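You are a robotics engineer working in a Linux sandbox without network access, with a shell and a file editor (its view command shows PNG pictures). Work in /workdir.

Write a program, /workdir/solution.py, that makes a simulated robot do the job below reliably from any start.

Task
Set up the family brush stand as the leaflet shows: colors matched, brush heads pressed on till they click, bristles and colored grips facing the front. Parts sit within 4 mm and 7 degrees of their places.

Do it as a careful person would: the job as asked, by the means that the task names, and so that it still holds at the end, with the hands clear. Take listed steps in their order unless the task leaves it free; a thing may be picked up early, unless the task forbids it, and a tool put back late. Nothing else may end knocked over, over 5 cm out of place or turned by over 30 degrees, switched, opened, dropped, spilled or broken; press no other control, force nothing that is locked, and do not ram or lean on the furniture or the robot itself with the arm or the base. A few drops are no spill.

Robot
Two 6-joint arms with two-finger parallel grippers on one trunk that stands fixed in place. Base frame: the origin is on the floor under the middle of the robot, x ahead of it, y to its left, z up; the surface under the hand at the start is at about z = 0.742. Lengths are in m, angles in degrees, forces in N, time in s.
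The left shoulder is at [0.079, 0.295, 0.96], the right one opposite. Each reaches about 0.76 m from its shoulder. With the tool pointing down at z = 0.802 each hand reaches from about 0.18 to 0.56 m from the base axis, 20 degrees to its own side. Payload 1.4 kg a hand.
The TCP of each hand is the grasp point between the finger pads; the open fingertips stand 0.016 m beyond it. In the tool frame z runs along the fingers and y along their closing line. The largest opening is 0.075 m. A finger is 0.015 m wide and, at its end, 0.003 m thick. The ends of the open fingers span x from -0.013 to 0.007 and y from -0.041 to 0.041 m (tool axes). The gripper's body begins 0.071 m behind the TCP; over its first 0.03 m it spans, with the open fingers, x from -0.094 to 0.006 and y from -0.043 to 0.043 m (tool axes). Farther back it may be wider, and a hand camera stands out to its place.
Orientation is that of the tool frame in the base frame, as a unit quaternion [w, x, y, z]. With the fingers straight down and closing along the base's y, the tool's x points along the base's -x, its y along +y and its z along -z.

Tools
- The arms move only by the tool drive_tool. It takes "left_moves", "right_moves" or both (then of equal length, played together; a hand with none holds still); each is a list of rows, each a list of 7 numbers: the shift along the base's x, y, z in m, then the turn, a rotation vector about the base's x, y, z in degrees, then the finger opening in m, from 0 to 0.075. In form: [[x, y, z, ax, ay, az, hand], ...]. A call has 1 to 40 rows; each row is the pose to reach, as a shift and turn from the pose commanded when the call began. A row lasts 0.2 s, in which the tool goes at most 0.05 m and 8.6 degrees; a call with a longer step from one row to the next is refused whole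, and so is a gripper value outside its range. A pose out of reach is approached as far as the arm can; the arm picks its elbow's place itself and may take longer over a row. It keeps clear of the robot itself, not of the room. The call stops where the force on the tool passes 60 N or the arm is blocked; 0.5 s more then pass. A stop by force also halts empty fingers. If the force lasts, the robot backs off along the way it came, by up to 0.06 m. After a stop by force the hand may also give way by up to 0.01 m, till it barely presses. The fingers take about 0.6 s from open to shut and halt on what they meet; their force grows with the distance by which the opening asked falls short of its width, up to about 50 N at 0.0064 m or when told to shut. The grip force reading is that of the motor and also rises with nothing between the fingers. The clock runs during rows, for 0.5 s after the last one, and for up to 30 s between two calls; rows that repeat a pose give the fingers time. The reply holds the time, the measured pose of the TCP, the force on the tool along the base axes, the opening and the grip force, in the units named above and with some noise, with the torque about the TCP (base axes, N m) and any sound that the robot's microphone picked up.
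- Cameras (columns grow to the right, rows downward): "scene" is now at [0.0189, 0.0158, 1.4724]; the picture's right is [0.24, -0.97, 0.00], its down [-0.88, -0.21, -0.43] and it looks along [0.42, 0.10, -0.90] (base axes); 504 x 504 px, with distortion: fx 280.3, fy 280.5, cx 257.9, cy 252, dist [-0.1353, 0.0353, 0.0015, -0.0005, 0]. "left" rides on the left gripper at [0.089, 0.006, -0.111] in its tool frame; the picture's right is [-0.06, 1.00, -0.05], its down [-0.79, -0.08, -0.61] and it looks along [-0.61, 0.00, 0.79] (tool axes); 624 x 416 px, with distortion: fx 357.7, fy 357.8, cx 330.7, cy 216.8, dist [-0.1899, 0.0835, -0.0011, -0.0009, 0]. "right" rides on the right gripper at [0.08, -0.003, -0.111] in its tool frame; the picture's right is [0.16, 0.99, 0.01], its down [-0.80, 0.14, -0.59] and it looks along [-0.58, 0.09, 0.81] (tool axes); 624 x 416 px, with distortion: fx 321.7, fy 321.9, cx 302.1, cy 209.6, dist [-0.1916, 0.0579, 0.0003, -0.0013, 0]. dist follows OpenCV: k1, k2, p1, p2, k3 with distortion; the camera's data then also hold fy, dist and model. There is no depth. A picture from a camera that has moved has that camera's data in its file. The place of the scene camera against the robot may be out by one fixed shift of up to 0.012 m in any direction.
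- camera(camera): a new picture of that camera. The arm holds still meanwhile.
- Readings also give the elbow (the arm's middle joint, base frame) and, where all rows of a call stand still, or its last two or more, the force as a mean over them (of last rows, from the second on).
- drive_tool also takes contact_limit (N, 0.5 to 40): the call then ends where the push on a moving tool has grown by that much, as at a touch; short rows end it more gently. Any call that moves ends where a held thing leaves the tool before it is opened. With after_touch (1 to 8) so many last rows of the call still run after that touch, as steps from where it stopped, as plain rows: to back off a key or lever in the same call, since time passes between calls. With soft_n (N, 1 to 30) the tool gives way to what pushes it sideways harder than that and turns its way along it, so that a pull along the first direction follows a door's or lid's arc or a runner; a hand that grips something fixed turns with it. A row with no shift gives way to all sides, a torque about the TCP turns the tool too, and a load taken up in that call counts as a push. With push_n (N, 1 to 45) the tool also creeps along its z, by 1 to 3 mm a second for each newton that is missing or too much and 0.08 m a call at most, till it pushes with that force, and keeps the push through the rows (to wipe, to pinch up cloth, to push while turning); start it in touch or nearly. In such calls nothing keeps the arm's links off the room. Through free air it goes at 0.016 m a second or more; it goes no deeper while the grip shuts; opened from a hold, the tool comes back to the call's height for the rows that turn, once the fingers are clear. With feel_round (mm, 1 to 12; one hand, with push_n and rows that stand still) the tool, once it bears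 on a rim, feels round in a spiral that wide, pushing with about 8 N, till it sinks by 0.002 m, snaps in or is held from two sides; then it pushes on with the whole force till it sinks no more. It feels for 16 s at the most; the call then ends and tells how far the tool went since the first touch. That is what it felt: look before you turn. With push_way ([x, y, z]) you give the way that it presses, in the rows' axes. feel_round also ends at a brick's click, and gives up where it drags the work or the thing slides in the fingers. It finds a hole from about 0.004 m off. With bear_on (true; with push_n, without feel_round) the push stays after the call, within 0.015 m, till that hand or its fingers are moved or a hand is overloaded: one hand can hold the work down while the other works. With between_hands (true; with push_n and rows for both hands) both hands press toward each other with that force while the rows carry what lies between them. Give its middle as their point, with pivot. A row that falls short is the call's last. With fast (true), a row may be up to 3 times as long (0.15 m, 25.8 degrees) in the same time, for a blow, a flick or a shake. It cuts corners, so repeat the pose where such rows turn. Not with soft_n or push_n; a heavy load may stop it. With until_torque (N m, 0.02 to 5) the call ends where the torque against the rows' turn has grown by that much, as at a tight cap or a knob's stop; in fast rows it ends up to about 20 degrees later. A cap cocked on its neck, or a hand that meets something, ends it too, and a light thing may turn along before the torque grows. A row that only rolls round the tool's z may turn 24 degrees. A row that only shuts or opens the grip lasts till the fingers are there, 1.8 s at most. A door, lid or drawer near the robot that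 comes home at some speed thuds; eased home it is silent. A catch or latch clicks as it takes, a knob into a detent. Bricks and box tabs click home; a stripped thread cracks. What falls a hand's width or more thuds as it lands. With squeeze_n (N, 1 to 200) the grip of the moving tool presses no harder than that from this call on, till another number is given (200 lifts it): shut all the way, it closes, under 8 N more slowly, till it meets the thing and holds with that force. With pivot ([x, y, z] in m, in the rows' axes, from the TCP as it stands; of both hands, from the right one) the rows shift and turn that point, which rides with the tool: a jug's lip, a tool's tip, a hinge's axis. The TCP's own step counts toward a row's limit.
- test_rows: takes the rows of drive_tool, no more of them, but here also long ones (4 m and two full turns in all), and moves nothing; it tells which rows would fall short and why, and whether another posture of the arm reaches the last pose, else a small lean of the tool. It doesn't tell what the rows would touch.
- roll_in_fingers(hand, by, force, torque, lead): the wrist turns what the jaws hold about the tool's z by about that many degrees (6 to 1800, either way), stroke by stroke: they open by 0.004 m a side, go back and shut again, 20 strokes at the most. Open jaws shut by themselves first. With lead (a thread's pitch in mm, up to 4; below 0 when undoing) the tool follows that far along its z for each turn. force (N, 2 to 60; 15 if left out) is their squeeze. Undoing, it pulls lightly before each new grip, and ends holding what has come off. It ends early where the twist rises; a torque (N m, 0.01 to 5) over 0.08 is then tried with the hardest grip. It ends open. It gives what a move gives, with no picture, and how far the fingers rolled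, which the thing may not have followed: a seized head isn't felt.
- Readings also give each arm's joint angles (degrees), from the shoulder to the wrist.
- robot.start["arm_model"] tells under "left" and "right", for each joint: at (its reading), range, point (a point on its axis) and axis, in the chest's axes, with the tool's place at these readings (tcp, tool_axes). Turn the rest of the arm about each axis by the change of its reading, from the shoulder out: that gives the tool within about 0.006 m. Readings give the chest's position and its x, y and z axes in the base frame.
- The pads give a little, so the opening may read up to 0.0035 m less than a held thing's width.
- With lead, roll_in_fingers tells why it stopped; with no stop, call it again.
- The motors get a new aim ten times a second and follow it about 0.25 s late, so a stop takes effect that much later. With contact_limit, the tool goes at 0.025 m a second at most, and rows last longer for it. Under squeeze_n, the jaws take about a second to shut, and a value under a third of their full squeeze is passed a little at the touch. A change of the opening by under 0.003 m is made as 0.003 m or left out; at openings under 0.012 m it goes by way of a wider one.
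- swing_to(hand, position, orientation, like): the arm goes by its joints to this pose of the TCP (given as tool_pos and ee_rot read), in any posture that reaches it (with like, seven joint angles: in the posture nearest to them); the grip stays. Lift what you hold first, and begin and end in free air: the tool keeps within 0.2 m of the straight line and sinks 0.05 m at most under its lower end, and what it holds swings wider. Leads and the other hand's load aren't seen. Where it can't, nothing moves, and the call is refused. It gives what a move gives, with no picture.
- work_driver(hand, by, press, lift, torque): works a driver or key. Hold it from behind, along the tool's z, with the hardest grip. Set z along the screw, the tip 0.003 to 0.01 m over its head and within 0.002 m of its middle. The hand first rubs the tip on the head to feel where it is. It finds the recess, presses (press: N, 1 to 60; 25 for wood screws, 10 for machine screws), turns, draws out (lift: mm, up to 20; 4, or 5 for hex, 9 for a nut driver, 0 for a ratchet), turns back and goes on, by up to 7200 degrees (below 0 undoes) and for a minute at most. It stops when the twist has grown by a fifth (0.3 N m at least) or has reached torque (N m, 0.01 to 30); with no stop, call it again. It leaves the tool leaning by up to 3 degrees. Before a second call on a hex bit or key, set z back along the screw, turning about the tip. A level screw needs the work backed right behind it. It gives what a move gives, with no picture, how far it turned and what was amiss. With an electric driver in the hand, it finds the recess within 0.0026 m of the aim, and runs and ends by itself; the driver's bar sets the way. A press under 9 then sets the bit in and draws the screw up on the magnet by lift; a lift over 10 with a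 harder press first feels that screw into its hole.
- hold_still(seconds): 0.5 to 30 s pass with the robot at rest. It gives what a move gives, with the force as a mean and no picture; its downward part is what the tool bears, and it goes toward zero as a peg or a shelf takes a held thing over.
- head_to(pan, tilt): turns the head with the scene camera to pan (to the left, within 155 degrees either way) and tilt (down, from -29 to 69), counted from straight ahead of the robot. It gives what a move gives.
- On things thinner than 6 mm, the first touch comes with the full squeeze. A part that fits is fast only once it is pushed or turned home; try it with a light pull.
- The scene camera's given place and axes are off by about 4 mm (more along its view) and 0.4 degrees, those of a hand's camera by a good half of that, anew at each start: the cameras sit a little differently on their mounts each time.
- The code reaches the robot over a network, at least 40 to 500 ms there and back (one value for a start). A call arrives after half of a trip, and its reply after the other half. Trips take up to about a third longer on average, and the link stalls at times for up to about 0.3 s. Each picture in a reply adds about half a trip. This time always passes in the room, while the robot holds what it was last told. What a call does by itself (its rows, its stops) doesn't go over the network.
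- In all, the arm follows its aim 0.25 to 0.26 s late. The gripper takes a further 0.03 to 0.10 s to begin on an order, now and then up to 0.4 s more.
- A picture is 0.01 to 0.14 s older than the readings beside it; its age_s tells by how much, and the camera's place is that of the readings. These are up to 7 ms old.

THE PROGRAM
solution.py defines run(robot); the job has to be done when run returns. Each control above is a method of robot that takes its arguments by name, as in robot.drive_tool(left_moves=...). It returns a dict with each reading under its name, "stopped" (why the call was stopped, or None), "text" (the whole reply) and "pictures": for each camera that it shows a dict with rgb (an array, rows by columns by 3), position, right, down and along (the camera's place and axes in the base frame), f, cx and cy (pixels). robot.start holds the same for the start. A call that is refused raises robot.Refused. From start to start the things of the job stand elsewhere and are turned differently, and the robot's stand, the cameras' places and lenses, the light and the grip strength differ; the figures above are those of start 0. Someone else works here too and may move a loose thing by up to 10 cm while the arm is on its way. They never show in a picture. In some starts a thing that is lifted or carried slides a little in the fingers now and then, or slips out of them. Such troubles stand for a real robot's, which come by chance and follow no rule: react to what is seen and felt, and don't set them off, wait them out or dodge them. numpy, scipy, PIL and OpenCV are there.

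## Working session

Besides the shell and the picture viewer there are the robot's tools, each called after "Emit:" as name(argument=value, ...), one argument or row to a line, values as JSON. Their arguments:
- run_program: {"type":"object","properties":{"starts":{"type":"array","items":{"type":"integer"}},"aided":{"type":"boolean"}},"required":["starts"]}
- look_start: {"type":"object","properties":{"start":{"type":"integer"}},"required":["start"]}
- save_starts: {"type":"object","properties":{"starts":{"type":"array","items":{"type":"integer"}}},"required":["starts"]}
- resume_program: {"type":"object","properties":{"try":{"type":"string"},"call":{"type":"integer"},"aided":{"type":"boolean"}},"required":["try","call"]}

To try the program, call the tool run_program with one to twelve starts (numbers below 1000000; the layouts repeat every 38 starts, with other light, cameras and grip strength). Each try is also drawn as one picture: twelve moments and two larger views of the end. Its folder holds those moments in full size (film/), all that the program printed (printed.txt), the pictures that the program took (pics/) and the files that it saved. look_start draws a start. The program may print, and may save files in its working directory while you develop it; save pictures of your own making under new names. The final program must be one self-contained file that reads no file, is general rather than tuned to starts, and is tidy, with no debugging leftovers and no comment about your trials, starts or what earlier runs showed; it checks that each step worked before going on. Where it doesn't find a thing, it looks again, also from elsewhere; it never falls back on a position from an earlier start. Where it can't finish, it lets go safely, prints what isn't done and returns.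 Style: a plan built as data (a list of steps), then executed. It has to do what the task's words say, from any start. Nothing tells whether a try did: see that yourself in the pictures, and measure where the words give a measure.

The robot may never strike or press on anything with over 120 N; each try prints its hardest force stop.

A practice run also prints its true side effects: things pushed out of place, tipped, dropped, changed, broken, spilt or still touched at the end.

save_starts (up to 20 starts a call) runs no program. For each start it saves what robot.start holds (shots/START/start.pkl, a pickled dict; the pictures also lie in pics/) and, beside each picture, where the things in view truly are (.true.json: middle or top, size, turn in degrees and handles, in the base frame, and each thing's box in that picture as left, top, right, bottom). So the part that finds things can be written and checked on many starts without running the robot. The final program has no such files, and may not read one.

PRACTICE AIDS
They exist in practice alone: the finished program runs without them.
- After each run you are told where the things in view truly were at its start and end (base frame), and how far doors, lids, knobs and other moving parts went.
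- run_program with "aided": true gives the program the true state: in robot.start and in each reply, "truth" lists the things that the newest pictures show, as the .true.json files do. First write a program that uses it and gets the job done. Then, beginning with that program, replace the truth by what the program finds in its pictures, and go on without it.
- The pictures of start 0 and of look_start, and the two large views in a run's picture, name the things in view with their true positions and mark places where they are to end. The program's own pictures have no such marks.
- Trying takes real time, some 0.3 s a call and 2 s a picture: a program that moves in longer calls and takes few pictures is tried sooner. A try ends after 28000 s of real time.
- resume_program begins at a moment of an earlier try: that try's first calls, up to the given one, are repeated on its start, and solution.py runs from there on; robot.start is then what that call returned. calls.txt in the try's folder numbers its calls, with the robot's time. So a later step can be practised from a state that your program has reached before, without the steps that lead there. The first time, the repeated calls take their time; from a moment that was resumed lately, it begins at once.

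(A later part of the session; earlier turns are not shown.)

Emit:
run_program(
  starts=[127,128,129,130,131,132,133,134,135,136,137,156],
  aided=true,
)

```text
start 127: the program ran to its end; ended at 1462 s after 717 calls; force stops 0; side effects: none; picture: runs/062_start127/film.png
truly, at the start (base frame, m): family brush stand middle [0.557, 0.024, 0.754], turned -135.0 degrees; pink toothbrush handle middle [0.551, 0.32, 0.821], turned -30.0 degrees; pink ring middle [0.485, -0.33, 0.741], turned 23.0 degrees; blue toothbrush handle middle [0.539, 0.378, 0.821], turned -150.0 degrees; blue ring middle [0.461, -0.223, 0.741], turned -54.0 degrees; green toothbrush handle middle [0.564, 0.261, 0.821], turned -74.0 degrees; green ring middle [0.447, -0.324, 0.741], turned 110.0 degrees; floss box middle [0.462, 0.345, 0.76], turned 15.0 degrees; gray drip saucer middle [0.55, -0.403, 0.741], turned -93.0 degrees; yellow rinsing cup middle [0.451, 0.274, 0.778], turned -27.0 degrees; brush head middle [0.556, -0.179, 0.774], turned -86.0 degrees; brush head middle [0.54, -0.258, 0.778], turned -86.0 degrees; brush head middle [0.544, -0.318, 0.778], turned -86.0 degrees; handle tray middle [0.488, 0.306, 0.741], turned -78.0 degrees; brush head tray middle [0.476, -0.263, 0.745], turned -86.0 degrees
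truly, at the end (base frame, m): family brush stand middle [0.557, 0.024, 0.754], turned -135.0 degrees; pink toothbrush handle middle [0.636, 0.103, 0.841], turned -134.0 degrees; pink ring middle [0.562, 0.03, 0.899], turned 52.0 degrees; blue toothbrush handle middle [0.6, 0.067, 0.841], turned -133.0 degrees; green toothbrush handle middle [0.563, 0.03, 0.841], turned -135.0 degrees; floss box middle [0.529, -0.004, 0.78], turned 46.0 degrees; gray drip saucer middle [0.484, -0.05, 0.765], turned -24.0 degrees; yellow rinsing cup middle [0.483, -0.05, 0.802], turned -63.0 degrees; brush head middle [0.635, 0.104, 0.94], turned -135.0 degrees; brush head middle [0.599, 0.068, 0.94], turned -134.0 degrees; brush head middle [0.562, 0.031, 0.94], turned -137.0 degrees; handle tray middle [0.486, 0.306, 0.741], turned -78.0 degrees; brush head tray middle [0.476, -0.26, 0.745], turned -87.0 degrees

start 128: the program ran to its end; ended at 1366 s after 636 calls; force stops 0; side effects: none; picture: runs/062_start128/film.png
truly, at the start (base frame, m): family brush stand middle [0.501, 0.112, 0.763], turned -17.0 degrees; pink toothbrush handle middle [0.443, 0.299, 0.83], turned -130.0 degrees; pink ring middle [0.459, -0.189, 0.75], turned -63.0 degrees; blue toothbrush handle middle [0.434, 0.358, 0.83], turned -165.0 degrees; blue ring middle [0.446, -0.104, 0.75], turned -53.0 degrees; green toothbrush handle middle [0.426, 0.418, 0.83], turned 60.0 degrees; green ring middle [0.408, -0.324, 0.746], turned 135.0 degrees; floss box middle [0.48, 0.502, 0.765], turned 66.0 degrees; gray drip saucer middle [0.371, -0.239, 0.753], turned -54.0 degrees; yellow rinsing cup middle [0.349, 0.286, 0.786], turned 158.0 degrees; brush head middle [0.494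, -0.13, 0.786], turned -88.0 degrees; brush head middle [0.479, -0.212, 0.782], turned -57.0 degrees; brush head middle [0.483, -0.252, 0.782], turned -83.0 degrees; handle tray middle [0.37, 0.349, 0.75], turned -82.0 degrees; brush head tray middle [0.432, -0.192, 0.754], turned -88.0 degrees
truly, at the end (base frame, m): family brush stand middle [0.501, 0.112, 0.763], turned -17.0 degrees; pink toothbrush handle middle [0.393, 0.144, 0.85], turned -15.0 degrees; blue toothbrush handle middle [0.443, 0.129, 0.85], turned -16.0 degrees; blue ring middle [0.444, 0.129, 0.908], turned -42.0 degrees; green toothbrush handle middle [0.492, 0.114, 0.85], turned -16.0 degrees; green ring middle [0.493, 0.114, 0.908], turned 172.0 degrees; floss box middle [0.539, 0.1, 0.789], turned -16.0 degrees; gray drip saucer middle [0.599, 0.082, 0.773], turned -39.0 degrees; yellow rinsing cup middle [0.598, 0.083, 0.81], turned 135.0 degrees; brush head middle [0.492, 0.113, 0.949], turned -16.0 degrees; brush head middle [0.443, 0.128, 0.949], turned -17.0 degrees; brush head middle [0.393, 0.143, 0.949], turned -16.0 degrees; handle tray middle [0.362, 0.348, 0.75], turned -82.0 degrees; brush head tray middle [0.434, -0.19, 0.754], turned -89.0 degrees; blue pajama top middle [0.583, 0.637, 0.771], its own corners (two of the hem, then the upper outer ends) [[0.607, 0.648, 0.754], [0.584, 0.655, 0.743], [0.517, 0.72, 0.743], [0.618, 0.539, 0.757]], the middle of its top edge [0.534, 0.614, 0.743], 22% lying open

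start 129: the program ran to its end; ended at 1288 s after 666 calls; force stops 1, the hardest at 60 N; side effects: none; picture: runs/062_start129/film.png
truly, at the start (base frame, m): family brush stand middle [0.466, 0.158, 0.753], turned -170.0 degrees; pink toothbrush handle middle [0.486, 0.362, 0.82], turned -172.0 degrees; pink ring middle [0.375, -0.175, 0.74], turned 91.0 degrees; blue toothbrush handle middle [0.466, 0.419, 0.82], turned 86.0 degrees; blue ring middle [0.306, -0.201, 0.74], turned 103.0 degrees; green toothbrush handle middle [0.446, 0.476, 0.82], turned 123.0 degrees; green ring middle [0.393, -0.112, 0.74], turned 93.0 degrees; floss box middle [0.337, 0.404, 0.759], turned 121.0 degrees; gray drip saucer middle [0.473, -0.296, 0.74], turned -82.0 degrees; yellow rinsing cup middle [0.37, 0.331, 0.776], turned 92.0 degrees; brush head middle [0.456, -0.092, 0.777], turned -85.0 degrees; brush head middle [0.462, -0.153, 0.777], turned -53.0 degrees; brush head middle [0.45, -0.193, 0.773], turned -65.0 degrees; handle tray middle [0.405, 0.398, 0.74], turned -71.0 degrees; brush head tray middle [0.398, -0.157, 0.744], turned -85.0 degrees
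truly, at the end (base frame, m): family brush stand middle [0.466, 0.158, 0.753], turned -170.0 degrees; pink toothbrush handle middle [0.576, 0.177, 0.84], turned -169.0 degrees; pink ring middle [0.576, 0.177, 0.898], turned 150.0 degrees; blue toothbrush handle middle [0.525, 0.169, 0.84], turned -169.0 degrees; green toothbrush handle middle [0.474, 0.159, 0.84], turned -169.0 degrees; floss box middle [0.427, 0.151, 0.779], turned 11.0 degrees; gray drip saucer middle [0.363, 0.14, 0.764], turned 4.0 degrees; yellow rinsing cup middle [0.363, 0.14, 0.8], turned 52.0 degrees; brush head middle [0.576, 0.179, 0.939], turned -170.0 degrees; brush head middle [0.524, 0.17, 0.939], turned -167.0 degrees; brush head middle [0.473, 0.161, 0.939], turned -170.0 degrees; handle tray middle [0.404, 0.398, 0.74], turned -71.0 degrees; brush head tray middle [0.398, -0.157, 0.744], turned -85.0 degrees

start 130: the program ran to its end; ended at 1108 s after 573 calls; force stops 0; side effects: none; picture: runs/062_start130/film.png
truly, at the start (base frame, m): family brush stand middle [0.408, 0.075, 0.77], turned 31.0 degrees; pink toothbrush handle middle [0.43, 0.297, 0.837], turned 70.0 degrees; pink ring middle [0.415, -0.352, 0.753], turned 72.0 degrees; blue toothbrush handle middle [0.449, 0.415, 0.837], turned -118.0 degrees; blue ring middle [0.316, -0.172, 0.757], turned 49.0 degrees; green toothbrush handle middle [0.44, 0.356, 0.837], turned -58.0 degrees; green ring middle [0.361, -0.181, 0.757], turned 73.0 degrees; floss box middle [0.297, 0.421, 0.776], turned 161.0 degrees; gray drip saucer middle [0.288, -0.23, 0.76], turned 151.0 degrees; yellow rinsing cup middle [0.35, 0.318, 0.793], turned -54.0 degrees; brush head middle [0.404, -0.183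, 0.79], turned -83.0 degrees; brush head middle [0.416, -0.216, 0.794], turned -143.0 degrees; brush head middle [0.429, -0.277, 0.79], turned -74.0 degrees; brush head tray middle [0.352, -0.215, 0.761], turned -93.0 degrees; handle tray middle [0.376, 0.367, 0.757], turned -99.0 degrees
truly, at the end (base frame, m): family brush stand middle [0.409, 0.075, 0.77], turned 31.0 degrees; pink toothbrush handle middle [0.311, 0.018, 0.857], turned 29.0 degrees; blue toothbrush handle middle [0.358, 0.044, 0.857], turned 33.0 degrees; blue ring middle [0.358, 0.044, 0.915], turned 68.0 degrees; green toothbrush handle middle [0.402, 0.071, 0.857], turned 30.0 degrees; green ring middle [0.402, 0.071, 0.915], turned 115.0 degrees; floss box middle [0.443, 0.095, 0.796], turned 31.0 degrees; gray drip saucer middle [0.497, 0.128, 0.78], turned 105.0 degrees; yellow rinsing cup middle [0.496, 0.128, 0.817], turned -74.0 degrees; brush head middle [0.403, 0.069, 0.956], turned 29.0 degrees; brush head middle [0.358, 0.043, 0.956], turned 34.0 degrees; brush head middle [0.312, 0.016, 0.956], turned 32.0 degrees; handle tray middle [0.375, 0.367, 0.757], turned -99.0 degrees; brush head tray middle [0.35, -0.216, 0.761], turned -92.0 degrees; blue pajama top middle [0.573, 0.598, 0.779], its own corners (two of the hem, then the upper outer ends) [[0.598, 0.607, 0.761], [0.576, 0.616, 0.75], [0.514, 0.686, 0.75], [0.599, 0.497, 0.765]], the middle of its top edge [0.522, 0.58, 0.75], 22% lying open

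start 131: the program ran to its end; ended at 1181 s after 605 calls; force stops 1, the hardest at 60 N; side effects: none; picture: runs/062_start131/film.png
truly, at the start (base frame, m): family brush stand middle [0.518, 0.054, 0.762], turned 17.0 degrees; pink ring middle [0.459, -0.191, 0.749], turned -128.0 degrees; blue toothbrush handle middle [0.54, 0.321, 0.829], turned 139.0 degrees; blue ring middle [0.452, -0.304, 0.749], turned 25.0 degrees; green toothbrush handle middle [0.553, 0.379, 0.829], turned -47.0 degrees; green ring middle [0.522, -0.36, 0.745], turned 91.0 degrees; floss box middle [0.46, 0.389, 0.768], turned -154.0 degrees; gray drip saucer middle [0.42, -0.239, 0.752], turned 128.0 degrees; yellow rinsing cup middle [0.422, 0.321, 0.785], turned 63.0 degrees; brush head middle [0.513, -0.162, 0.782], turned -60.0 degrees; brush head middle [0.503, -0.241, 0.782], turned -109.0 degrees; brush head middle [0.524, -0.296, 0.786], turned -92.0 degrees; handle tray middle [0.477, 0.335, 0.749], turned -103.0 degrees; brush head tray middle [0.462, -0.234, 0.753], turned -92.0 degrees
truly, at the end (base frame, m): family brush stand middle [0.518, 0.054, 0.762], turned 17.0 degrees; pink toothbrush handle middle [0.41, 0.023, 0.849], turned 17.0 degrees; blue toothbrush handle middle [0.46, 0.038, 0.849], turned 14.0 degrees; green toothbrush handle middle [0.51, 0.052, 0.849], turned 14.0 degrees; green ring middle [0.51, 0.052, 0.907], turned 57.0 degrees; floss box middle [0.556, 0.066, 0.788], turned -163.0 degrees; gray drip saucer middle [0.617, 0.084, 0.772], turned 118.0 degrees; yellow rinsing cup middle [0.616, 0.083, 0.809], turned 42.0 degrees; brush head middle [0.51, 0.051, 0.948], turned 16.0 degrees; brush head middle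 [0.46, 0.036, 0.948], turned 17.0 degrees; brush head middle [0.411, 0.021, 0.948], turned 18.0 degrees; handle tray middle [0.477, 0.335, 0.749], turned -103.0 degrees; brush head tray middle [0.463, -0.233, 0.753], turned -91.0 degrees; blue pajama top middle [0.629, 0.599, 0.771], its own corners (two of the hem, then the upper outer ends) [[0.653, 0.61, 0.753], [0.63, 0.617, 0.742], [0.563, 0.683, 0.742], [0.662, 0.501, 0.757]], the middle of its top edge [0.579, 0.577, 0.742], 22% lying open

start 132: the program ran to its end; ended at 1285 s after 619 calls; force stops 0; side effects: none; picture: runs/062_start132/film.png
truly, at the start (base frame, m): family brush stand middle [0.481, 0.23, 0.758], turned 31.0 degrees; pink toothbrush handle middle [0.464, 0.416, 0.825], turned 42.0 degrees; pink ring middle [0.424, -0.055, 0.745], turned -173.0 degrees; blue toothbrush handle middle [0.47, 0.476, 0.825], turned -46.0 degrees; blue ring middle [0.415, -0.178, 0.745], turned -124.0 degrees; green toothbrush handle middle [0.459, 0.356, 0.825], turned -162.0 degrees; green ring middle [0.427, -0.098, 0.745], turned 142.0 degrees; floss box middle [0.34, 0.497, 0.764], turned -162.0 degrees; gray drip saucer middle [0.365, -0.097, 0.748], turned 45.0 degrees; yellow rinsing cup middle [0.373, 0.379, 0.781], turned 28.0 degrees; brush head middle [0.492, -0.038, 0.777], turned -104.0 degrees; brush head middle [0.512, -0.125, 0.777], turned -107.0 degrees; brush head middle [0.474, -0.163, 0.777], turned -104.0 degrees; handle tray middle [0.4, 0.422, 0.745], turned -96.0 degrees; brush head tray middle [0.437, -0.103, 0.749], turned -93.0 degrees
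truly, at the end (base frame, m): family brush stand middle [0.481, 0.23, 0.758], turned 31.0 degrees; pink toothbrush handle middle [0.384, 0.173, 0.845], turned 28.0 degrees; blue toothbrush handle middle [0.429, 0.2, 0.845], turned 28.0 degrees; green toothbrush handle middle [0.474, 0.227, 0.845], turned 31.0 degrees; green ring middle [0.474, 0.227, 0.903], turned -178.0 degrees; floss box middle [0.516, 0.25, 0.784], turned -150.0 degrees; gray drip saucer middle [0.57, 0.283, 0.768], turned 74.0 degrees; yellow rinsing cup middle [0.569, 0.281, 0.805], turned 17.0 degrees; brush head middle [0.475, 0.226, 0.943], turned 31.0 degrees; brush head middle [0.43, 0.199, 0.943], turned 31.0 degrees; brush head middle [0.385, 0.172, 0.943], turned 29.0 degrees; handle tray middle [0.399, 0.422, 0.745], turned -96.0 degrees

start 133: the program ran to its end; ended at 1179 s after 604 calls; force stops 0; side effects: none; picture: runs/062_start133/film.png
truly, at the start (base frame, m): family brush stand middle [0.544, 0.072, 0.758], turned -18.0 degrees; pink toothbrush handle middle [0.512, 0.319, 0.825], turned -72.0 degrees; pink ring middle [0.47, -0.218, 0.745], turned 173.0 degrees; blue toothbrush handle middle [0.51, 0.259, 0.825], turned -40.0 degrees; blue ring middle [0.511, -0.235, 0.745], turned -112.0 degrees; green toothbrush handle middle [0.514, 0.379, 0.825], turned -115.0 degrees; green ring middle [0.449, -0.156, 0.745], turned 110.0 degrees; floss box middle [0.415, 0.37, 0.764], turned -29.0 degrees; gray drip saucer middle [0.421, -0.268, 0.749], turned 135.0 degrees; yellow rinsing cup middle [0.418, 0.267, 0.781], turned 111.0 degrees; brush head middle [0.532, -0.163, 0.778], turned -90.0 degrees; brush head middle [0.539, -0.207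, 0.782], turned -78.0 degrees; brush head middle [0.543, -0.291, 0.778], turned -68.0 degrees; handle tray middle [0.447, 0.322, 0.745], turned -92.0 degrees; brush head tray middle [0.476, -0.22, 0.749], turned -78.0 degrees
truly, at the end (base frame, m): family brush stand middle [0.544, 0.072, 0.758], turned -18.0 degrees; pink toothbrush handle middle [0.437, 0.107, 0.845], turned -19.0 degrees; blue toothbrush handle middle [0.487, 0.09, 0.845], turned -19.0 degrees; blue ring middle [0.487, 0.09, 0.903], turned -95.0 degrees; green toothbrush handle middle [0.536, 0.074, 0.845], turned -18.0 degrees; green ring middle [0.536, 0.074, 0.903], turned 131.0 degrees; floss box middle [0.581, 0.059, 0.784], turned -18.0 degrees; gray drip saucer middle [0.643, 0.039, 0.769], turned 178.0 degrees; yellow rinsing cup middle [0.644, 0.038, 0.805], turned 93.0 degrees; brush head middle [0.535, 0.073, 0.944], turned -15.0 degrees; brush head middle [0.486, 0.089, 0.945], turned -18.0 degrees; brush head middle [0.437, 0.106, 0.945], turned -19.0 degrees; handle tray middle [0.447, 0.322, 0.745], turned -92.0 degrees; brush head tray middle [0.477, -0.222, 0.749], turned -78.0 degrees

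start 134: the program ran to its end; ended at 1448 s after 760 calls; force stops 0; side effects: none; picture: runs/062_start134/film.png
truly, at the start (base frame, m): family brush stand middle [0.5, 0.098, 0.761], turned 149.0 degrees; pink toothbrush handle middle [0.524, 0.353, 0.828], turned -162.0 degrees; pink ring middle [0.493, -0.223, 0.748], turned 64.0 degrees; blue toothbrush handle middle [0.527, 0.413, 0.828], turned 143.0 degrees; blue ring middle [0.508, -0.273, 0.748], turned -145.0 degrees; green ring middle [0.471, -0.172, 0.748], turned 4.0 degrees; floss box middle [0.456, 0.389, 0.767], turned 2.0 degrees; gray drip saucer middle [0.432, -0.287, 0.751], turned -98.0 degrees; yellow rinsing cup middle [0.406, 0.316, 0.784], turned 64.0 degrees; brush head middle [0.514, -0.159, 0.78], turned -88.0 degrees; brush head middle [0.544, -0.206, 0.784], turned -115.0 degrees; brush head middle [0.547, -0.283, 0.78], turned -98.0 degrees; handle tray middle [0.46, 0.356, 0.748], turned -93.0 degrees; brush head tray middle [0.481, -0.214, 0.752], turned -84.0 degrees
truly, at the end (base frame, m): family brush stand middle [0.5, 0.098, 0.761], turned 149.0 degrees; pink toothbrush handle middle [0.595, 0.039, 0.848], turned 149.0 degrees; blue toothbrush handle middle [0.551, 0.067, 0.848], turned 151.0 degrees; blue ring middle [0.551, 0.067, 0.906], turned -134.0 degrees; green toothbrush handle middle [0.506, 0.093, 0.848], turned 147.0 degrees; green ring middle [0.507, 0.093, 0.906], turned 24.0 degrees; floss box middle [0.466, 0.119, 0.787], turned -32.0 degrees; gray drip saucer middle [0.411, 0.152, 0.771], turned -14.0 degrees; yellow rinsing cup middle [0.41, 0.153, 0.808], turned 34.0 degrees; brush head middle [0.596, 0.04, 0.947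], turned 147.0 degrees; brush head middle [0.551, 0.068, 0.946], turned 151.0 degrees; brush head middle [0.507, 0.094, 0.947], turned 151.0 degrees; handle tray middle [0.459, 0.356, 0.748], turned -93.0 degrees; brush head tray middle [0.482, -0.213, 0.752], turned -84.0 degrees

start 135: the program ran to its end; ended at 1230 s after 654 calls; force stops 0; side effects: none; picture: runs/062_start135/film.png
truly, at the start (base frame, m): family brush stand middle [0.456, -0.032, 0.758], turned -46.0 degrees; pink toothbrush handle middle [0.418, 0.316, 0.825], turned 27.0 degrees; pink ring middle [0.37, -0.407, 0.741], turned 171.0 degrees; blue toothbrush handle middle [0.397, 0.372, 0.825], turned 141.0 degrees; blue ring middle [0.404, -0.208, 0.745], turned -149.0 degrees; green toothbrush handle middle [0.439, 0.26, 0.825], turned -62.0 degrees; green ring middle [0.329, -0.348, 0.745], turned 136.0 degrees; floss box middle [0.308, 0.34, 0.764], turned -26.0 degrees; gray drip saucer middle [0.326, -0.297, 0.748], turned 46.0 degrees; yellow rinsing cup middle [0.337, 0.259, 0.781], turned -34.0 degrees; brush head middle [0.472, -0.185, 0.778], turned -98.0 degrees; brush head middle [0.485, -0.254, 0.778], turned -108.0 degrees; brush head middle [0.452, -0.317, 0.778], turned -64.0 degrees; handle tray middle [0.357, 0.293, 0.745], turned -69.0 degrees; brush head tray middle [0.4, -0.277, 0.749], turned -83.0 degrees
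truly, at the end (base frame, m): family brush stand middle [0.456, -0.032, 0.758], turned -46.0 degrees; pink toothbrush handle middle [0.378, 0.05, 0.845], turned -47.0 degrees; blue toothbrush handle middle [0.414, 0.013, 0.845], turned -49.0 degrees; blue ring middle [0.414, 0.013, 0.903], turned 168.0 degrees; green toothbrush handle middle [0.45, -0.025, 0.845], turned -47.0 degrees; green ring middle [0.45, -0.025, 0.903], turned 127.0 degrees; floss box middle [0.483, -0.061, 0.784], turned 133.0 degrees; gray drip saucer middle [0.527, -0.107, 0.768], turned 0.0 degrees; yellow rinsing cup middle [0.525, -0.109, 0.805], turned -73.0 degrees; brush head middle [0.448, -0.026, 0.944], turned -47.0 degrees; brush head middle [0.413, 0.012, 0.944], turned -46.0 degrees; brush head middle [0.378, 0.049, 0.944], turned -46.0 degrees; handle tray middle [0.357, 0.293, 0.745], turned -69.0 degrees; brush head tray middle [0.402, -0.276, 0.749], turned -83.0 degrees; blue pajama top middle [0.537, 0.554, 0.766], its own corners (two of the hem, then the upper outer ends) [[0.56, 0.565, 0.749], [0.537, 0.572, 0.738], [0.469, 0.636, 0.738], [0.572, 0.457, 0.752]], the middle of its top edge [0.487, 0.531, 0.738], 22% lying open

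start 136: the program ran to its end; ended at 1080 s after 560 calls; force stops 0; side effects: none; picture: runs/062_start136/film.png
truly, at the start (base frame, m): family brush stand middle [0.501, 0.015, 0.762], turned -81.0 degrees; pink toothbrush handle middle [0.511, 0.382, 0.829], turned -31.0 degrees; blue toothbrush handle middle [0.513, 0.322, 0.829], turned 22.0 degrees; blue ring middle [0.479, -0.186, 0.749], turned -15.0 degrees; green toothbrush handle middle [0.515, 0.262, 0.829], turned 69.0 degrees; green ring middle [0.524, -0.385, 0.745], turned 157.0 degrees; floss box middle [0.457, 0.314, 0.768], turned 18.0 degrees; gray drip saucer middle [0.382, -0.325, 0.752], turned -51.0 degrees; yellow rinsing cup middle [0.396, 0.298, 0.785], turned 27.0 degrees; brush head middle [0.51, -0.212, 0.782], turned -81.0 degrees; brush head middle [0.521, -0.261, 0.786], turned -90.0 degrees; brush head middle [0.521, -0.32, 0.786], turned -128.0 degrees; brush head tray middle [0.457, -0.261, 0.753], turned -90.0 degrees; handle tray middle [0.448, 0.319, 0.749], turned -88.0 degrees
truly, at the end (base frame, m): family brush stand middle [0.501, 0.015, 0.762], turned -81.0 degrees; pink toothbrush handle middle [0.482, 0.126, 0.849], turned -81.0 degrees; pink ring middle [0.482, 0.126, 0.907], turned 117.0 degrees; blue toothbrush handle middle [0.49, 0.074, 0.849], turned -81.0 degrees; green toothbrush handle middle [0.499, 0.023, 0.849], turned -80.0 degrees; green ring middle [0.499, 0.024, 0.907], turned 122.0 degrees; floss box middle [0.507, -0.023, 0.788], turned 99.0 degrees; gray drip saucer middle [0.517, -0.087, 0.772], turned -53.0 degrees; yellow rinsing cup middle [0.516, -0.087, 0.809], turned -6.0 degrees; brush head middle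 [0.498, 0.023, 0.948], turned -80.0 degrees; brush head middle [0.488, 0.074, 0.948], turned -77.0 degrees; brush head middle [0.48, 0.126, 0.948], turned -84.0 degrees; handle tray middle [0.448, 0.319, 0.749], turned -88.0 degrees; brush head tray middle [0.459, -0.26, 0.753], turned -90.0 degrees

start 137: the program ran to its end; ended at 1158 s after 549 calls; force stops 0; side effects: none; picture: runs/062_start137/film.png
truly, at the start (base frame, m): family brush stand middle [0.428, 0.058, 0.764], turned 28.0 degrees; pink toothbrush handle middle [0.431, 0.339, 0.831], turned 40.0 degrees; pink ring middle [0.443, -0.315, 0.747], turned 28.0 degrees; blue toothbrush handle middle [0.425, 0.279, 0.831], turned -112.0 degrees; blue ring middle [0.386, -0.157, 0.751], turned -39.0 degrees; green toothbrush handle middle [0.438, 0.398, 0.831], turned 114.0 degrees; green ring middle [0.377, -0.324, 0.747], turned -126.0 degrees; floss box middle [0.416, 0.507, 0.766], turned -79.0 degrees; gray drip saucer middle [0.354, -0.248, 0.754], turned -19.0 degrees; yellow rinsing cup middle [0.302, 0.324, 0.787], turned 135.0 degrees; brush head middle [0.459, -0.131, 0.788], turned -85.0 degrees; brush head middle [0.465, -0.19, 0.788], turned -85.0 degrees; brush head middle [0.448, -0.255, 0.784], turned -90.0 degrees; brush head tray middle [0.402, -0.196, 0.755], turned -85.0 degrees; handle tray middle [0.367, 0.346, 0.751], turned -96.0 degrees
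truly, at the end (base frame, m): family brush stand middle [0.428, 0.058, 0.764], turned 28.0 degrees; pink toothbrush handle middle [0.329, 0.006, 0.851], turned 27.0 degrees; blue toothbrush handle middle [0.375, 0.03, 0.851], turned 31.0 degrees; blue ring middle [0.374, 0.031, 0.909], turned -16.0 degrees; green toothbrush handle middle [0.422, 0.055, 0.851], turned 28.0 degrees; green ring middle [0.422, 0.055, 0.909], turned -8.0 degrees; floss box middle [0.463, 0.076, 0.79], turned -152.0 degrees; gray drip saucer middle [0.52, 0.108, 0.774], turned -23.0 degrees; yellow rinsing cup middle [0.52, 0.108, 0.811], turned 75.0 degrees; brush head middle [0.423, 0.054, 0.95], turned 27.0 degrees; brush head middle [0.376, 0.029, 0.95], turned 28.0 degrees; brush head middle [0.33, 0.005, 0.95], turned 29.0 degrees; handle tray middle [0.366, 0.346, 0.751], turned -96.0 degrees; brush head tray middle [0.403, -0.197, 0.755], turned -85.0 degrees; blue pajama top middle [0.517, 0.644, 0.773], its own corners (two of the hem, then the upper outer ends) [[0.54, 0.656, 0.755], [0.517, 0.662, 0.744], [0.447, 0.724, 0.744], [0.555, 0.548, 0.759]], the middle of its top edge [0.468, 0.62, 0.745], 22% lying open

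start 156: the program ran to its end; ended at 1999 s after 972 calls; force stops 0; side effects: none; picture: runs/062_start156/film.png
truly, at the start (base frame, m): family brush stand middle [0.559, 0.076, 0.758], turned 160.0 degrees; pink toothbrush handle middle [0.513, 0.289, 0.825], turned 33.0 degrees; pink ring middle [0.423, -0.296, 0.745], turned 20.0 degrees; blue toothbrush handle middle [0.529, 0.408, 0.825], turned 11.0 degrees; blue ring middle [0.511, -0.172, 0.745], turned 54.0 degrees; green toothbrush handle middle [0.521, 0.348, 0.825], turned -19.0 degrees; green ring middle [0.469, -0.29, 0.745], turned 88.0 degrees; floss box middle [0.549, 0.481, 0.76], turned -72.0 degrees; gray drip saucer middle [0.444, -0.237, 0.749], turned -136.0 degrees; yellow rinsing cup middle [0.399, 0.324, 0.781], turned 9.0 degrees; brush head middle [0.534, -0.149, 0.778], turned -65.0 degrees; brush head middle [0.558, -0.237, 0.778], turned -87.0 degrees; brush head middle [0.576, -0.277, 0.782], turned -81.0 degrees; handle tray middle [0.457, 0.356, 0.745], turned -97.0 degrees; brush head tray middle [0.504, -0.228, 0.749], turned -81.0 degrees
truly, at the end (base frame, m): family brush stand middle [0.559, 0.076, 0.758], turned 160.0 degrees; pink toothbrush handle middle [0.663, 0.036, 0.845], turned 163.0 degrees; blue toothbrush handle middle [0.615, 0.055, 0.845], turned 161.0 degrees; green toothbrush handle middle [0.566, 0.073, 0.845], turned 158.0 degrees; green ring middle [0.566, 0.073, 0.903], turned 118.0 degrees; floss box middle [0.521, 0.09, 0.784], turned 160.0 degrees; gray drip saucer middle [0.462, 0.113, 0.769], turned -110.0 degrees; yellow rinsing cup middle [0.461, 0.112, 0.805], turned -31.0 degrees; brush head middle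 [0.663, 0.038, 0.944], turned 158.0 degrees; brush head middle [0.616, 0.056, 0.944], turned 160.0 degrees; brush head middle [0.567, 0.074, 0.944], turned 158.0 degrees; handle tray middle [0.453, 0.356, 0.745], turned -97.0 degrees; brush head tray middle [0.507, -0.224, 0.749], turned -83.0 degrees
```

```bash
cd /workdir; python3 tmp/judge.py '062*' | cut -c1-300; N=40 python3 tmp/ev.py '062_*' | sed 's/D:[a-z]*[0-9]* | //g; s/## [0-9]* heard: snap | //g' | cut -c1-900; grep -E 'found.*ring|SURVEY|(grasp|DONE|wide).* ring' runs/062_start127/out.txt | cut -c1-420 | head -30
```

```text
062_start127 FAIL [104.4   2. ] snaps 3 pink ring 104.2mm 0deg t0 green ring 104.4mm 0deg t0
062_start128 OK [2.8 2. ] snaps 3
062_start129 OK [0.8 3. ] snaps 3
062_start130 OK [2.6 3. ] snaps 3
062_start131 OK [2.7 3. ] snaps 3
062_start132 OK [2.8 3. ] snaps 3
062_start133 OK [2.2 3. ] snaps 3
062_start134 OK [1.8 2. ] snaps 3
062_start135 OK [3.9 3. ] snaps 3
062_start136 OK [2.1 4. ] snaps 3
062_start137 OK [1.7 3. ] snaps 3
062_start156 OK [2.1 3. ] snaps 3
== 062_start127
TROUBLE 314 the pink ring is not where it was grasp, grasp, reach, reach, confirm | MOVED head 641-645 [ 0.  3. -1.] | D:c716
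== 062_start128
MOVED handle 192-200 [-5.  1.  1.] | MOVED handle 229-234 [-3. -2. -1.] | BLOCKED 340 blue ring 6.6 for 0 | BLOCKED 380 pink ring 7.0 for 0 | D:c635
== 062_start129
## stopped 614 stopped in row 14 (left hand): the force on the tool passed its limit at 60 N (the readings are | D:c665
== 062_start130
D:c572
== 062_start131
TROUBLE 76 the saucer is not where it was grasp, grasp, reach, reach, confirm | ## stopped 549 stopped in row 12 (right hand): the force on the tool passed its limit at 60 N (the readings ar | D:c604
== 062_start132
MOVED head 314-322 [ 3. -1.  1.] | D:c618
== 062_start133
D:c603
== 062_start134
TROUBLE 214 the blue handle may have turned grasp, grasp, reach, reach, confirm | D:c759
== 062_start135
D:c653
== 062_start136
D:c559
== 062_start137
TROUBLE 57 the saucer is not where it was grasp, grasp, reach, reach, confirm | TROUBLE 63 the saucer is not where it was grasp, grasp, reach, reach, confirm | BLOCKED 324 blue ring 7.1 for 0 | D:c548
== 062_start156
MOVED handle 296-298 [-3.  0.  0.] | MOVED head 476-484 [ 2.  5. -2.] | D:c971
   found 23 pink ring 2.14 [491.9 -334.0 743.1] [6.9 -4.0 6.2 0.0]
   found 23 blue ring 2.34 [467.9 -226.4 743.0] [6.9 -3.4 6.1 0.0]
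   found 23 green ring 2.58 [453.5 -327.2 743.0] [6.5 -3.2 6.1 0.0]
SURVEY 31 leaflet0- stand5[9.2 -2.3 5.0 -0.0] tray5[9.0 -2.6 5.0 -0.3] tray3[8.2 -0.3 5.0 -0.2] cup5[8.6 -0.6 4.3 0.0] floss5[9.0 -0.7 5.0 0.4] saucer5[9.4 -3.7 4.6 0.0] head5[8.3 -3.4 5.3 -11.5] head5[8.7 -3.3 5.1 -2.6] head3[8.8 -2.4 5.5 3.3] pinkhandle5[9.3 -1.7 5.0 0.4] pinkring5[8.5 -3.5 5.1 0.0] bluehandle5[8.9 -0.7 5.0 -0.2] bluering5[8.5 -3.0 5.1 0.0] greenhandle3[8.8 -1.9 5.1 -0.7] greenring5[7.7 -2.5 5.1 0.
 grasp 310 pink ring right pitch 10 z 16 q [-6.0 50.4 84.8 43.3 98.5 61.8] doubt 9.6
    wide pink ring 0.13,6->1.75 [3.9 -23.3 -32.0 -0.0 0.5 0.2]
 grasp 321 pink ring right pitch 20 z 16 q [-3.9 37.2 111.3 15.0 88.0 -4.3] doubt 10.4
 grasp 343 pink ring left pitch 45 z 16 q [41.7 36.6 128.6 -29.0 92.7 1.5] doubt 10.0
    wide blue ring 1.78,3->2.05 [1.4 -0.0 -0.2 -0.1 -0.1 -0.0]
    wide green ring 1.70,37->1.73 [31.4 10.1 14.4 -0.5 0.2 0.2]
DONE 382 748s pink ring est[-0.3 0.1 0.0 -0.1 0.2 97.3] true[-185.0 -389.0 -158.0 160.0] tilt 0,0
 grasp 382 blue ring left pitch 45 z 16 q [52.4 76.2 42.6 17.0 90.5 -0.6] doubt 10.5
    wide blue ring 1.26,6->1.70 [0.0 0.0 1.6 -1.0 -8.3 0.8]
DONE 420 818s blue ring est[-0.1 -0.0 0.0 0.1 0.0 67.6] true[0.0 0.0 0.0 112.0] tilt 0,0
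 grasp 420 green ring right pitch 50 z 15 q [1.8 33.8 143.0 -43.9 90.1 -0.4] doubt 8.1
    wide green ring 1.43,1->1.90 [-0.1 7.1 -2.5 3.7 1.5 -0.1]
    wide green ring 0.39,10->1.42 [0.2 -7.5 -0.6 -0.8 0.1 -0.1]
    wide green ring 1.18,3->1.67 [0.2 -0.3 1.7 5.4 -0.5 0.7]
DONE 449 874s green ring est[0.0 0.0 0.0 -0.0 -0.0 73.6] true[72.0 74.0 0.0 -57.0] tilt 0,0
DONE 706 1436s pink ring est[-0.4 -0.1 0.1 0.0 0.1 93.8] true[-74.0 -73.0 0.0 -174.0] tilt 0,0
DONE 708 1439s blue ring est[-0.2 0.1 0.0 0.1 0.0 68.9] true[0.0 0.0 0.0 112.0] tilt 0,0
DONE 710 1442s green ring est[-0.2 0.2 -0.0 -0.2 -0.0 74.0] true[73.0 74.0 0.0 -57.0] tilt 0,0
```

```bash
cd /workdir; tmp/seg.sh '062_*t127' 309 325 220 | head -20; python3 tmp/calls.py '062_*t127' 312 322 'pink ring' | grep cam | cut -c1-100;  sed -n '/^class Match/,$p' src/p5_filter.py; cat src/p4_pictures.py
```

```text
310 l greenH(285,.84,1.33,1) [8.5 -2.8 4.9 0.5]
DONE 310 558s green H est[-0.1 -0.1 -0 0 0 0.6] true[0.3 0.3 0 0] tilt 0,0
grasp 310 pink ring right pitch 10 z 16 q [-6 50.4 84.8 43.3 98.5 61.8] doubt 9.6
314 r pinkring!(95,.09,-.00,4) [41.7 -46.6 4.9 0]
TROUBLE 314 the pink ring is not where it was ['work_on', 'advance', 'grasp', 'grasp', 'reach', 'reach', 'confirm']
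317 r pinkring!(83,.06,.00,1) [41.6 -46.8 4.9 0]
319 r pinkring!(67,.18,.03,4) [41.6 -46.8 5 0]
wide pink ring .13,6->1.75 [3.9 -23.3 -32 -0 0.5 0.2]
321 r pinkring(103,.92,.82,25) [3.3 -39.6 5.1 0]
grasp 321 pink ring right pitch 20 z 16 q [-3.9 37.2 111.3 15 88 -4.3] doubt 10.4
324 r pinkring(95,.94,.78,3) [3 -39.8 5 0]
314 cam pink ring[ 451 -287  737] y26 t0 
317 cam pink ring[ 451 -287  737] y26 t0 
319 cam pink ring[ 451 -287  737] y26 t0 
321 cam pink ring[ 451 -287  737] y26 t0 
class Match:
    """The fit of a thing's outline to a picture, starting from a view with a covariance.

    least is the merit that a good fit needs, or a pair of them: after a narrow and after a wide search.
    """

    def __init__(self, picture, solids, view, covariance, screens, least, vagueness=1):
        self.start, self.view, self.good = view, view, False
        self.quality = self.surprise = self.score = self.share = self.merit = 0.0
        outline = Outline(picture, solids, view, screens)
        self.count = len(outline)
        if self.count < 14:
            return
        distance = norm(view[:3, 3])
        floor = picture.camera.floor * np.r_[[distance] * 3, 1, 1, 1] * vagueness
        swell = np.hypot(0.2, 0.06 * picture.focal[0] / distance)
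        twist = outline.search(view, covariance + np.diag(floor ** 2))
        least = np.interp(outline.spread, [1.5, 5], np.broadcast_to(least, 2))
        for reach in (3, 2, 1.5):
            if reach > 1.5:
                outline = Outline(picture, solids, nudge(view, twist), screens)
            if len(outline) < 14:
                return
            pixels, normals, slopes = outline.lay(nudge(view, twist))
            offsets, found = picture.edges(pixels, normals, reach)
            wanted = offsets + slopes @ twist
            for _ in range(4):
                errors = wanted - slopes @ twist
                weights = found / (1 + (errors / (0.3 * reach)) ** 2) ** 1.5 / (0.1 + 0.002 * len(outline))
                # All edges of one outline may lie a little too far out or in together.
                common = slopes.T @ weights / (weights.sum() + 1 / swell ** 2)
                information = slopes.T @ (weights[:, None] * (slopes - common))
                softening = np.linalg.inv(np.eye(6) + information * floor ** 2)
                self.information = softening @ information
                self.pull = softening @ (slopes - common).T @ (weights * wanted)
                scaled = np.linalg.solve(np.eye(6) + self.information @ covariance, self.pull)
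                twist = covariance @ scaled + floor ** 2 * scaled
        self.view, self.surprise, self.count = nudge(view, twist), twist @ scaled, len(outline)
        self.quality = np.mean(found & (np.abs(wanted - slopes @ twist) < 0.7))
        self.score = outline.scores(self.view, np.zeros((1, 6)), 0)[0]
        self.outline, self.share, self.merit = outline, len(outline) / outline.whole, self.score + self.quality
        self.good = bool(self.quality > 0.42 and self.merit > least and self.surprise < 30)


# ---------------------------------------------------------------- pictures

# Hue, its leeway and the least saturation of each colour.
HUES = {'pink': (334, 31, 0.17), 'blue': (222, 22, 0.26), 'green': (110, 36, 0.3), 'yellow': (46, 14, 0.5),
        'orange': (27, 14, 0.55), 'teal': (170, 65, 0.05)}
# Weights for the logarithms of red, green and blue, and the least sum that tells a grip from white in any light.
GRIP_TESTS = {'pink': ((0.67, -1, 0.33), 0.23), 'blue': ((-1, 0, 1), 0.13), 'green': ((-0.67, 1, -0.33), 0.2)}
FINGER_TINT = (0.11, -0.12)


def ramp(value, edge, width):
    return np.clip((value - edge) / width + 0.5, 0, 1)


def sample(image, pixels):
    flat = np.nan_to_num(pixels).astype(np.float32).reshape(-1, 2)
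    padded = np.resize(flat, (len(flat) // 1000 + 1, 1000, 2))
    values = cv2.remap(image, padded, None, cv2.INTER_LINEAR)
    return values.reshape(padded.shape[0] * 1000, -1)[:len(flat)].reshape(pixels.shape[:-1] + image.shape[2:])


class Picture:
    """One picture, with its lens and the maps that the outlines are matched against."""

    def __init__(self, data, camera):
        self.camera, self.rgb = camera, np.asarray(data['rgb'], np.float32)
        self.focal, self.centre = np.array([data['f'], data['fy']]), np.array([data['cx'], data['cy']])
        self.distortion = np.array(data['dist'], float)
        self.size = np.array(self.rgb.shape[1::-1])
        u, _, v = np.linalg.svd(np.array([data['right'], data['down'], data['along']]).T)
        self.given = pose(np.array(data['position']) * 1000, u @ v)
        self.smooth = cv2.GaussianBlur(self.rgb, (0, 0), 0.6)
        self.linear = cv2.GaussianBlur((self.rgb / 255) ** 2.2, (0, 0), 0.6)
        self.blocked = np.zeros(self.rgb.shape[:2], np.float32)
        self.hsv = hue, saturation, value = np.moveaxis(cv2.cvtColor(self.smooth / 255, cv2.COLOR_RGB2HSV), 2, 0)
        wooden = (hue > 10) & (hue < 68) & (value > 0.5) & (saturation > 0.22) & (saturation < 0.62)
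        self.wood = np.percentile(np.append(saturation[wooden], 0.4), 65)
        bluish = (hue > 190) & (hue < 240) & (saturation < 0.42)
        self.cast = np.percentile(np.append(saturation[bluish], [0] * 9000), 75)
        self.maps = {}

    def project(self, points):
        """Pixels of points that are given in the camera's frame."""
        depth = np.maximum(points[..., 2], 1)
        x, y = np.clip(points[..., 0] / depth, -1.6, 1.6), np.clip(points[..., 1] / depth, -1.6, 1.6)
        k1, k2, p1, p2, k3 = self.distortion
        r = x * x + y * y
        gain = np.maximum(1 + r * (k1 + r * (k2 + r * k3)), 0.7)
        return np.stack([x * gain + 2 * p1 * x * y + p2 * (r + 2 * x * x),
                         y * gain + 2 * p2 * x * y + p1 * (r + 2 * y * y)], -1) * self.focal + self.centre

    def shows(self, pixels):
        return ((pixels > 4) & (pixels < self.size - 5)).all(-1) & (sample(self.blocked, pixels) < 0.5)

    def paint(self, colour, blur=0):
        """How much each pixel looks like the colour, from 0 to 1."""
        if (colour, blur) not in self.maps:
            self.maps[colour, blur] = cv2.GaussianBlur(self.paint(colour), (0, 0), blur) if blur else (
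                self.classify(colour) * (1 - self.blocked)).astype(np.float32)
        return self.maps[colour, blur]

    def classify(self, colour):
        if '+' in colour:
            return np.maximum(*map(self.paint, colour.split('+')))
        _, saturation, value = self.hsv
        if colour == 'dark':
            return ramp(-value, -0.45, 0.2)
        if colour == 'white':
            bright = ramp(value, min(0.6 * np.percentile(value[self.blocked == 0], 85), 0.5), 0.2)
            return ramp(-saturation, 0.08 - self.wood, 0.12) * bright * (1 - self.paint('teal'))
        if colour == 'grey':
            red, blue = self.against_fingers()
            return ramp(red + blue / 4, -0.172, 0.07) * ramp(blue - red, 0.05, 0.1) * ramp(-value, -0.8, 0.2)
        rival = {'yellow': self.wood, 'orange': self.wood, 'blue': max(self.cast, 0.25)}.get(colour, -1)
        return self.tinted(colour, rival + 0.08) * (ramp(-value, -0.75, 0.1) if colour == 'teal' else 1)

    def against_fingers(self):
        """How much redder and bluer each pixel is than the fingers, which tell the colour of the light."""
        ratios = np.log(self.smooth[..., ::2] + 2) - np.log(self.smooth[..., 1:2] + 2)
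        fingers = np.median(ratios[self.blocked > 0], 0) if self.blocked.any() else FINGER_TINT
        return np.moveaxis(ratios - fingers, 2, 0)

    def tinted(self, colour, least=0.0):
        """Where the picture has the colour's hue, with at least that saturation."""
        (hue, saturation, value), (middle, leeway, usual) = self.hsv, HUES[colour]
        if colour == 'pink':    # warm light makes it both deeper and redder
            middle += 45 * (np.minimum(saturation, 0.6) - 0.38)
        if colour == 'orange':  # it looks yellower and paler where it is overexposed
            glare = ramp(value, 0.88, 0.1)
            middle, leeway, usual = middle + 9 * glare, leeway + 6 * glare, usual - 0.15 * glare
        return (ramp(-np.abs(wrap(hue - middle)), -leeway, leeway / 2) * ramp(value, 0.12, 0.08)
                * ramp(saturation, np.maximum(least, usual), 0.1)).astype(np.float32)

    def grip_like(self, colour):
        """Where the picture is nearer to that colour than to white."""
        weights, least = GRIP_TESTS[colour]
        return ramp(np.log(self.smooth + 6) @ weights, least, 0.12).astype(np.float32)

    def grain(self, blur):
        """Direction and clearness of the edges, as cosine and sine of twice their angle."""
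        if ('grain', blur) not in self.maps:
            if blur:
                result = cv2.GaussianBlur(self.grain(0), (0, 0), blur) * (1 + blur / 3)
            else:
                gx, gy = (cv2.Sobel(self.smooth, -1, *order) / 8 for order in ((1, 0), (0, 1)))
                xx, xy, yy = (gx * gx).sum(2), (gx * gy).sum(2), (gy * gy).sum(2)
                result = np.dstack([xx - yy, 2 * xy]) * ((1 - self.blocked) / (xx + yy + 120))[..., None]
            self.maps['grain', blur] = result
        return self.maps['grain', blur]

    def across(self, image, pixels, normals, offsets):
        """Contrast along short lines that cross an outline."""
        lines = pixels[:, None] + offsets[:, None] * normals[:, None]
        sideways = normals[:, None, ::-1] * [1, -1]
        values = sum(sample(image, lines + k * sideways) for k in (-1, 0, 1)) / 3
        return norm(values[:, 3:] - values[:, :-3]) / 1.5

    def edges(self, pixels, normals, reach):
        """How far along its normal the nearest clear edge lies from each pixel, and whether there is one."""
        rows, offsets = np.arange(len(pixels)), np.arange(-reach - 1.25, reach + 1.26, 0.5)
        contrast, middles = self.across(self.smooth, pixels, normals, offsets), offsets[1:-4] + 0.75
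        inner = contrast[:, 1:-1]
        peaks = (inner >= contrast[:, :-2]) & (inner > contrast[:, 2:]) & (inner > 3.5)
        best = (peaks * np.sqrt(inner) * np.exp(-0.8 * (middles / reach) ** 2)).argmax(1)
        found = middles[best]
        fine = self.across(self.linear, pixels + found[:, None] * normals, normals, np.arange(-2.25, 2.3, 0.5))
        k = fine[:, 1:-1].argmax(1) + 1
        a, b, c = fine[rows, k - 1], fine[rows, k], fine[rows, k + 1]
        found = found + (k - 3) * 0.5 + np.clip(0.25 * (a - c) / np.minimum(a - 2 * b + c, -1e-9), -0.4, 0.4)
        return found, peaks[rows, best] & self.shows(pixels + found[:, None] * normals)


class Outline:
    """The points of a thing's outline that a picture should show."""

    def __init__(self, picture, solids, view, screens=(), spacing=3.0, cropped=True):
        """view is the thing's pose in the camera's frame; screens are (solid, pose in that frame)."""
        self.picture, eye = picture, inverse(view)[:3, 3]
        step = max(spacing * norm(eye) / picture.focal[0], 0.6)
        parts = [solid.contour(eye, step) for solid in solids]
        rows = np.vstack(parts)
        colours = np.concatenate([[solid.colour or ''] * len(part) for solid, part in zip(solids, parts)])
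        lifted = rows[:, :3] + 0.5 * rows[:, 6:9] + unit(eye - rows[:, :3])
        lifted[:, 2] = np.maximum(lifted[:, 2], np.minimum(rows[:, 2], 30) + 0.5 * (rows[:, 8] < -0.1))
        keep = np.ones(len(rows), bool)
        for solid in solids:
            if isinstance(solid, Solid):
                keep[keep] = ~solid.hides(lifted[keep], eye)
        self.whole = max(keep.sum(), 1)
        if cropped:
            keep &= picture.shows(picture.project(carry(view, rows[:, :3])))
        for solid, frame in screens:
            back = inverse(frame)
            keep[keep] = ~solid.hides(carry(back @ view, lifted[keep]), back[:3, 3])
        self.rows, self.colours = rows[keep], np.where(rows[:, 9] > 0, colours, '')[keep]

    def __len__(self):
        return len(self.rows)

    def lay(self, view):
        """Pixels, outward normals there, and how each point moves along its normal with a twist of view."""
        points, project = carry(view, self.rows[:, :3]), self.picture.project
        pixels = project(points)
        slopes = np.stack([project(points + 0.01 * axis) - pixels for axis in np.eye(3)], -1) / 0.01
        along, outward = (np.einsum('nij,nj->ni', slopes, self.rows[:, k:k + 3] @ view[:3, :3].T) for k in (3, 6))
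        normals = unit(along[:, ::-1] * [1, -1])
        normals *= np.where((normals * outward).sum(1) < 0, -1, 1)[:, None]
        pulls = np.einsum('ni,nij->nj', normals, slopes)
        return pixels, normals, np.c_[pulls, np.cross(points - view[:3, 3], pulls) * RAD]

    def scores(self, view, twists, blur, most=110):
        """How well edges and colours agree with the outline after each of the twists of view."""
        picture, few = self.picture, slice(None, None, len(self) // most + 1)
        normals, colours = self.lay(view)[1][few], self.colours[few]
        arms = self.rows[few, :3] @ view[:3, :3].T
        turned = np.cross(twists[:, None, 3:] * RAD, arms)
        pixels = picture.project(view[:3, 3] + twists[:, None, :3] + arms + turned
                                 + np.cross(twists[:, None, 3:] * RAD, turned) / 2)
        doubled = np.c_[normals[:, 0] ** 2 - normals[:, 1] ** 2, 2 * normals[:, 0] * normals[:, 1]]
        total = (sample(picture.grain(blur), pixels) * doubled).sum((1, 2)) / len(arms)
        tints = set(colours) - {''}
        for colour in tints:
            chosen, paint = colours == colour, picture.paint(colour, blur)
            inward = normals[chosen] * (1.2 + 0.8 * blur)
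            inside, outside = sample(paint, pixels[:, chosen] - inward), sample(paint, pixels[:, chosen] + inward)
            total += (inside - 0.7 * outside).sum(1) / max(chosen.sum(), 8) / len(tints)
        return total

    def search(self, view, covariance):
        """The twist of view that matches best among those that the covariance makes likely."""
        values, vectors = np.linalg.eigh(covariance)
        root = vectors * np.sqrt(np.maximum(values, 0))
        self.spread = spread = np.sqrt(((self.lay(view)[2] @ root) ** 2).sum(1).mean())
        parents, width = np.zeros((1, 6)), 1.3
        while spread * width > 0.9:
            count = int(np.clip(250 * spread * width, 300, 2500))
            tries = parents[RANDOM.integers(len(parents), size=count)] + width * RANDOM.normal(size=(count, 6))
            tries = np.vstack([parents, tries])
            blur = max(k for k in (0, 1, 2, 4) if k <= spread * width / 4)
            merit = self.scores(view, tries @ root.T, blur) - 0.004 * (tries ** 2).sum(1)
            parents, width = tries[np.argsort(-merit)[:8]], width * 0.5
        return root @ parents[0]
```

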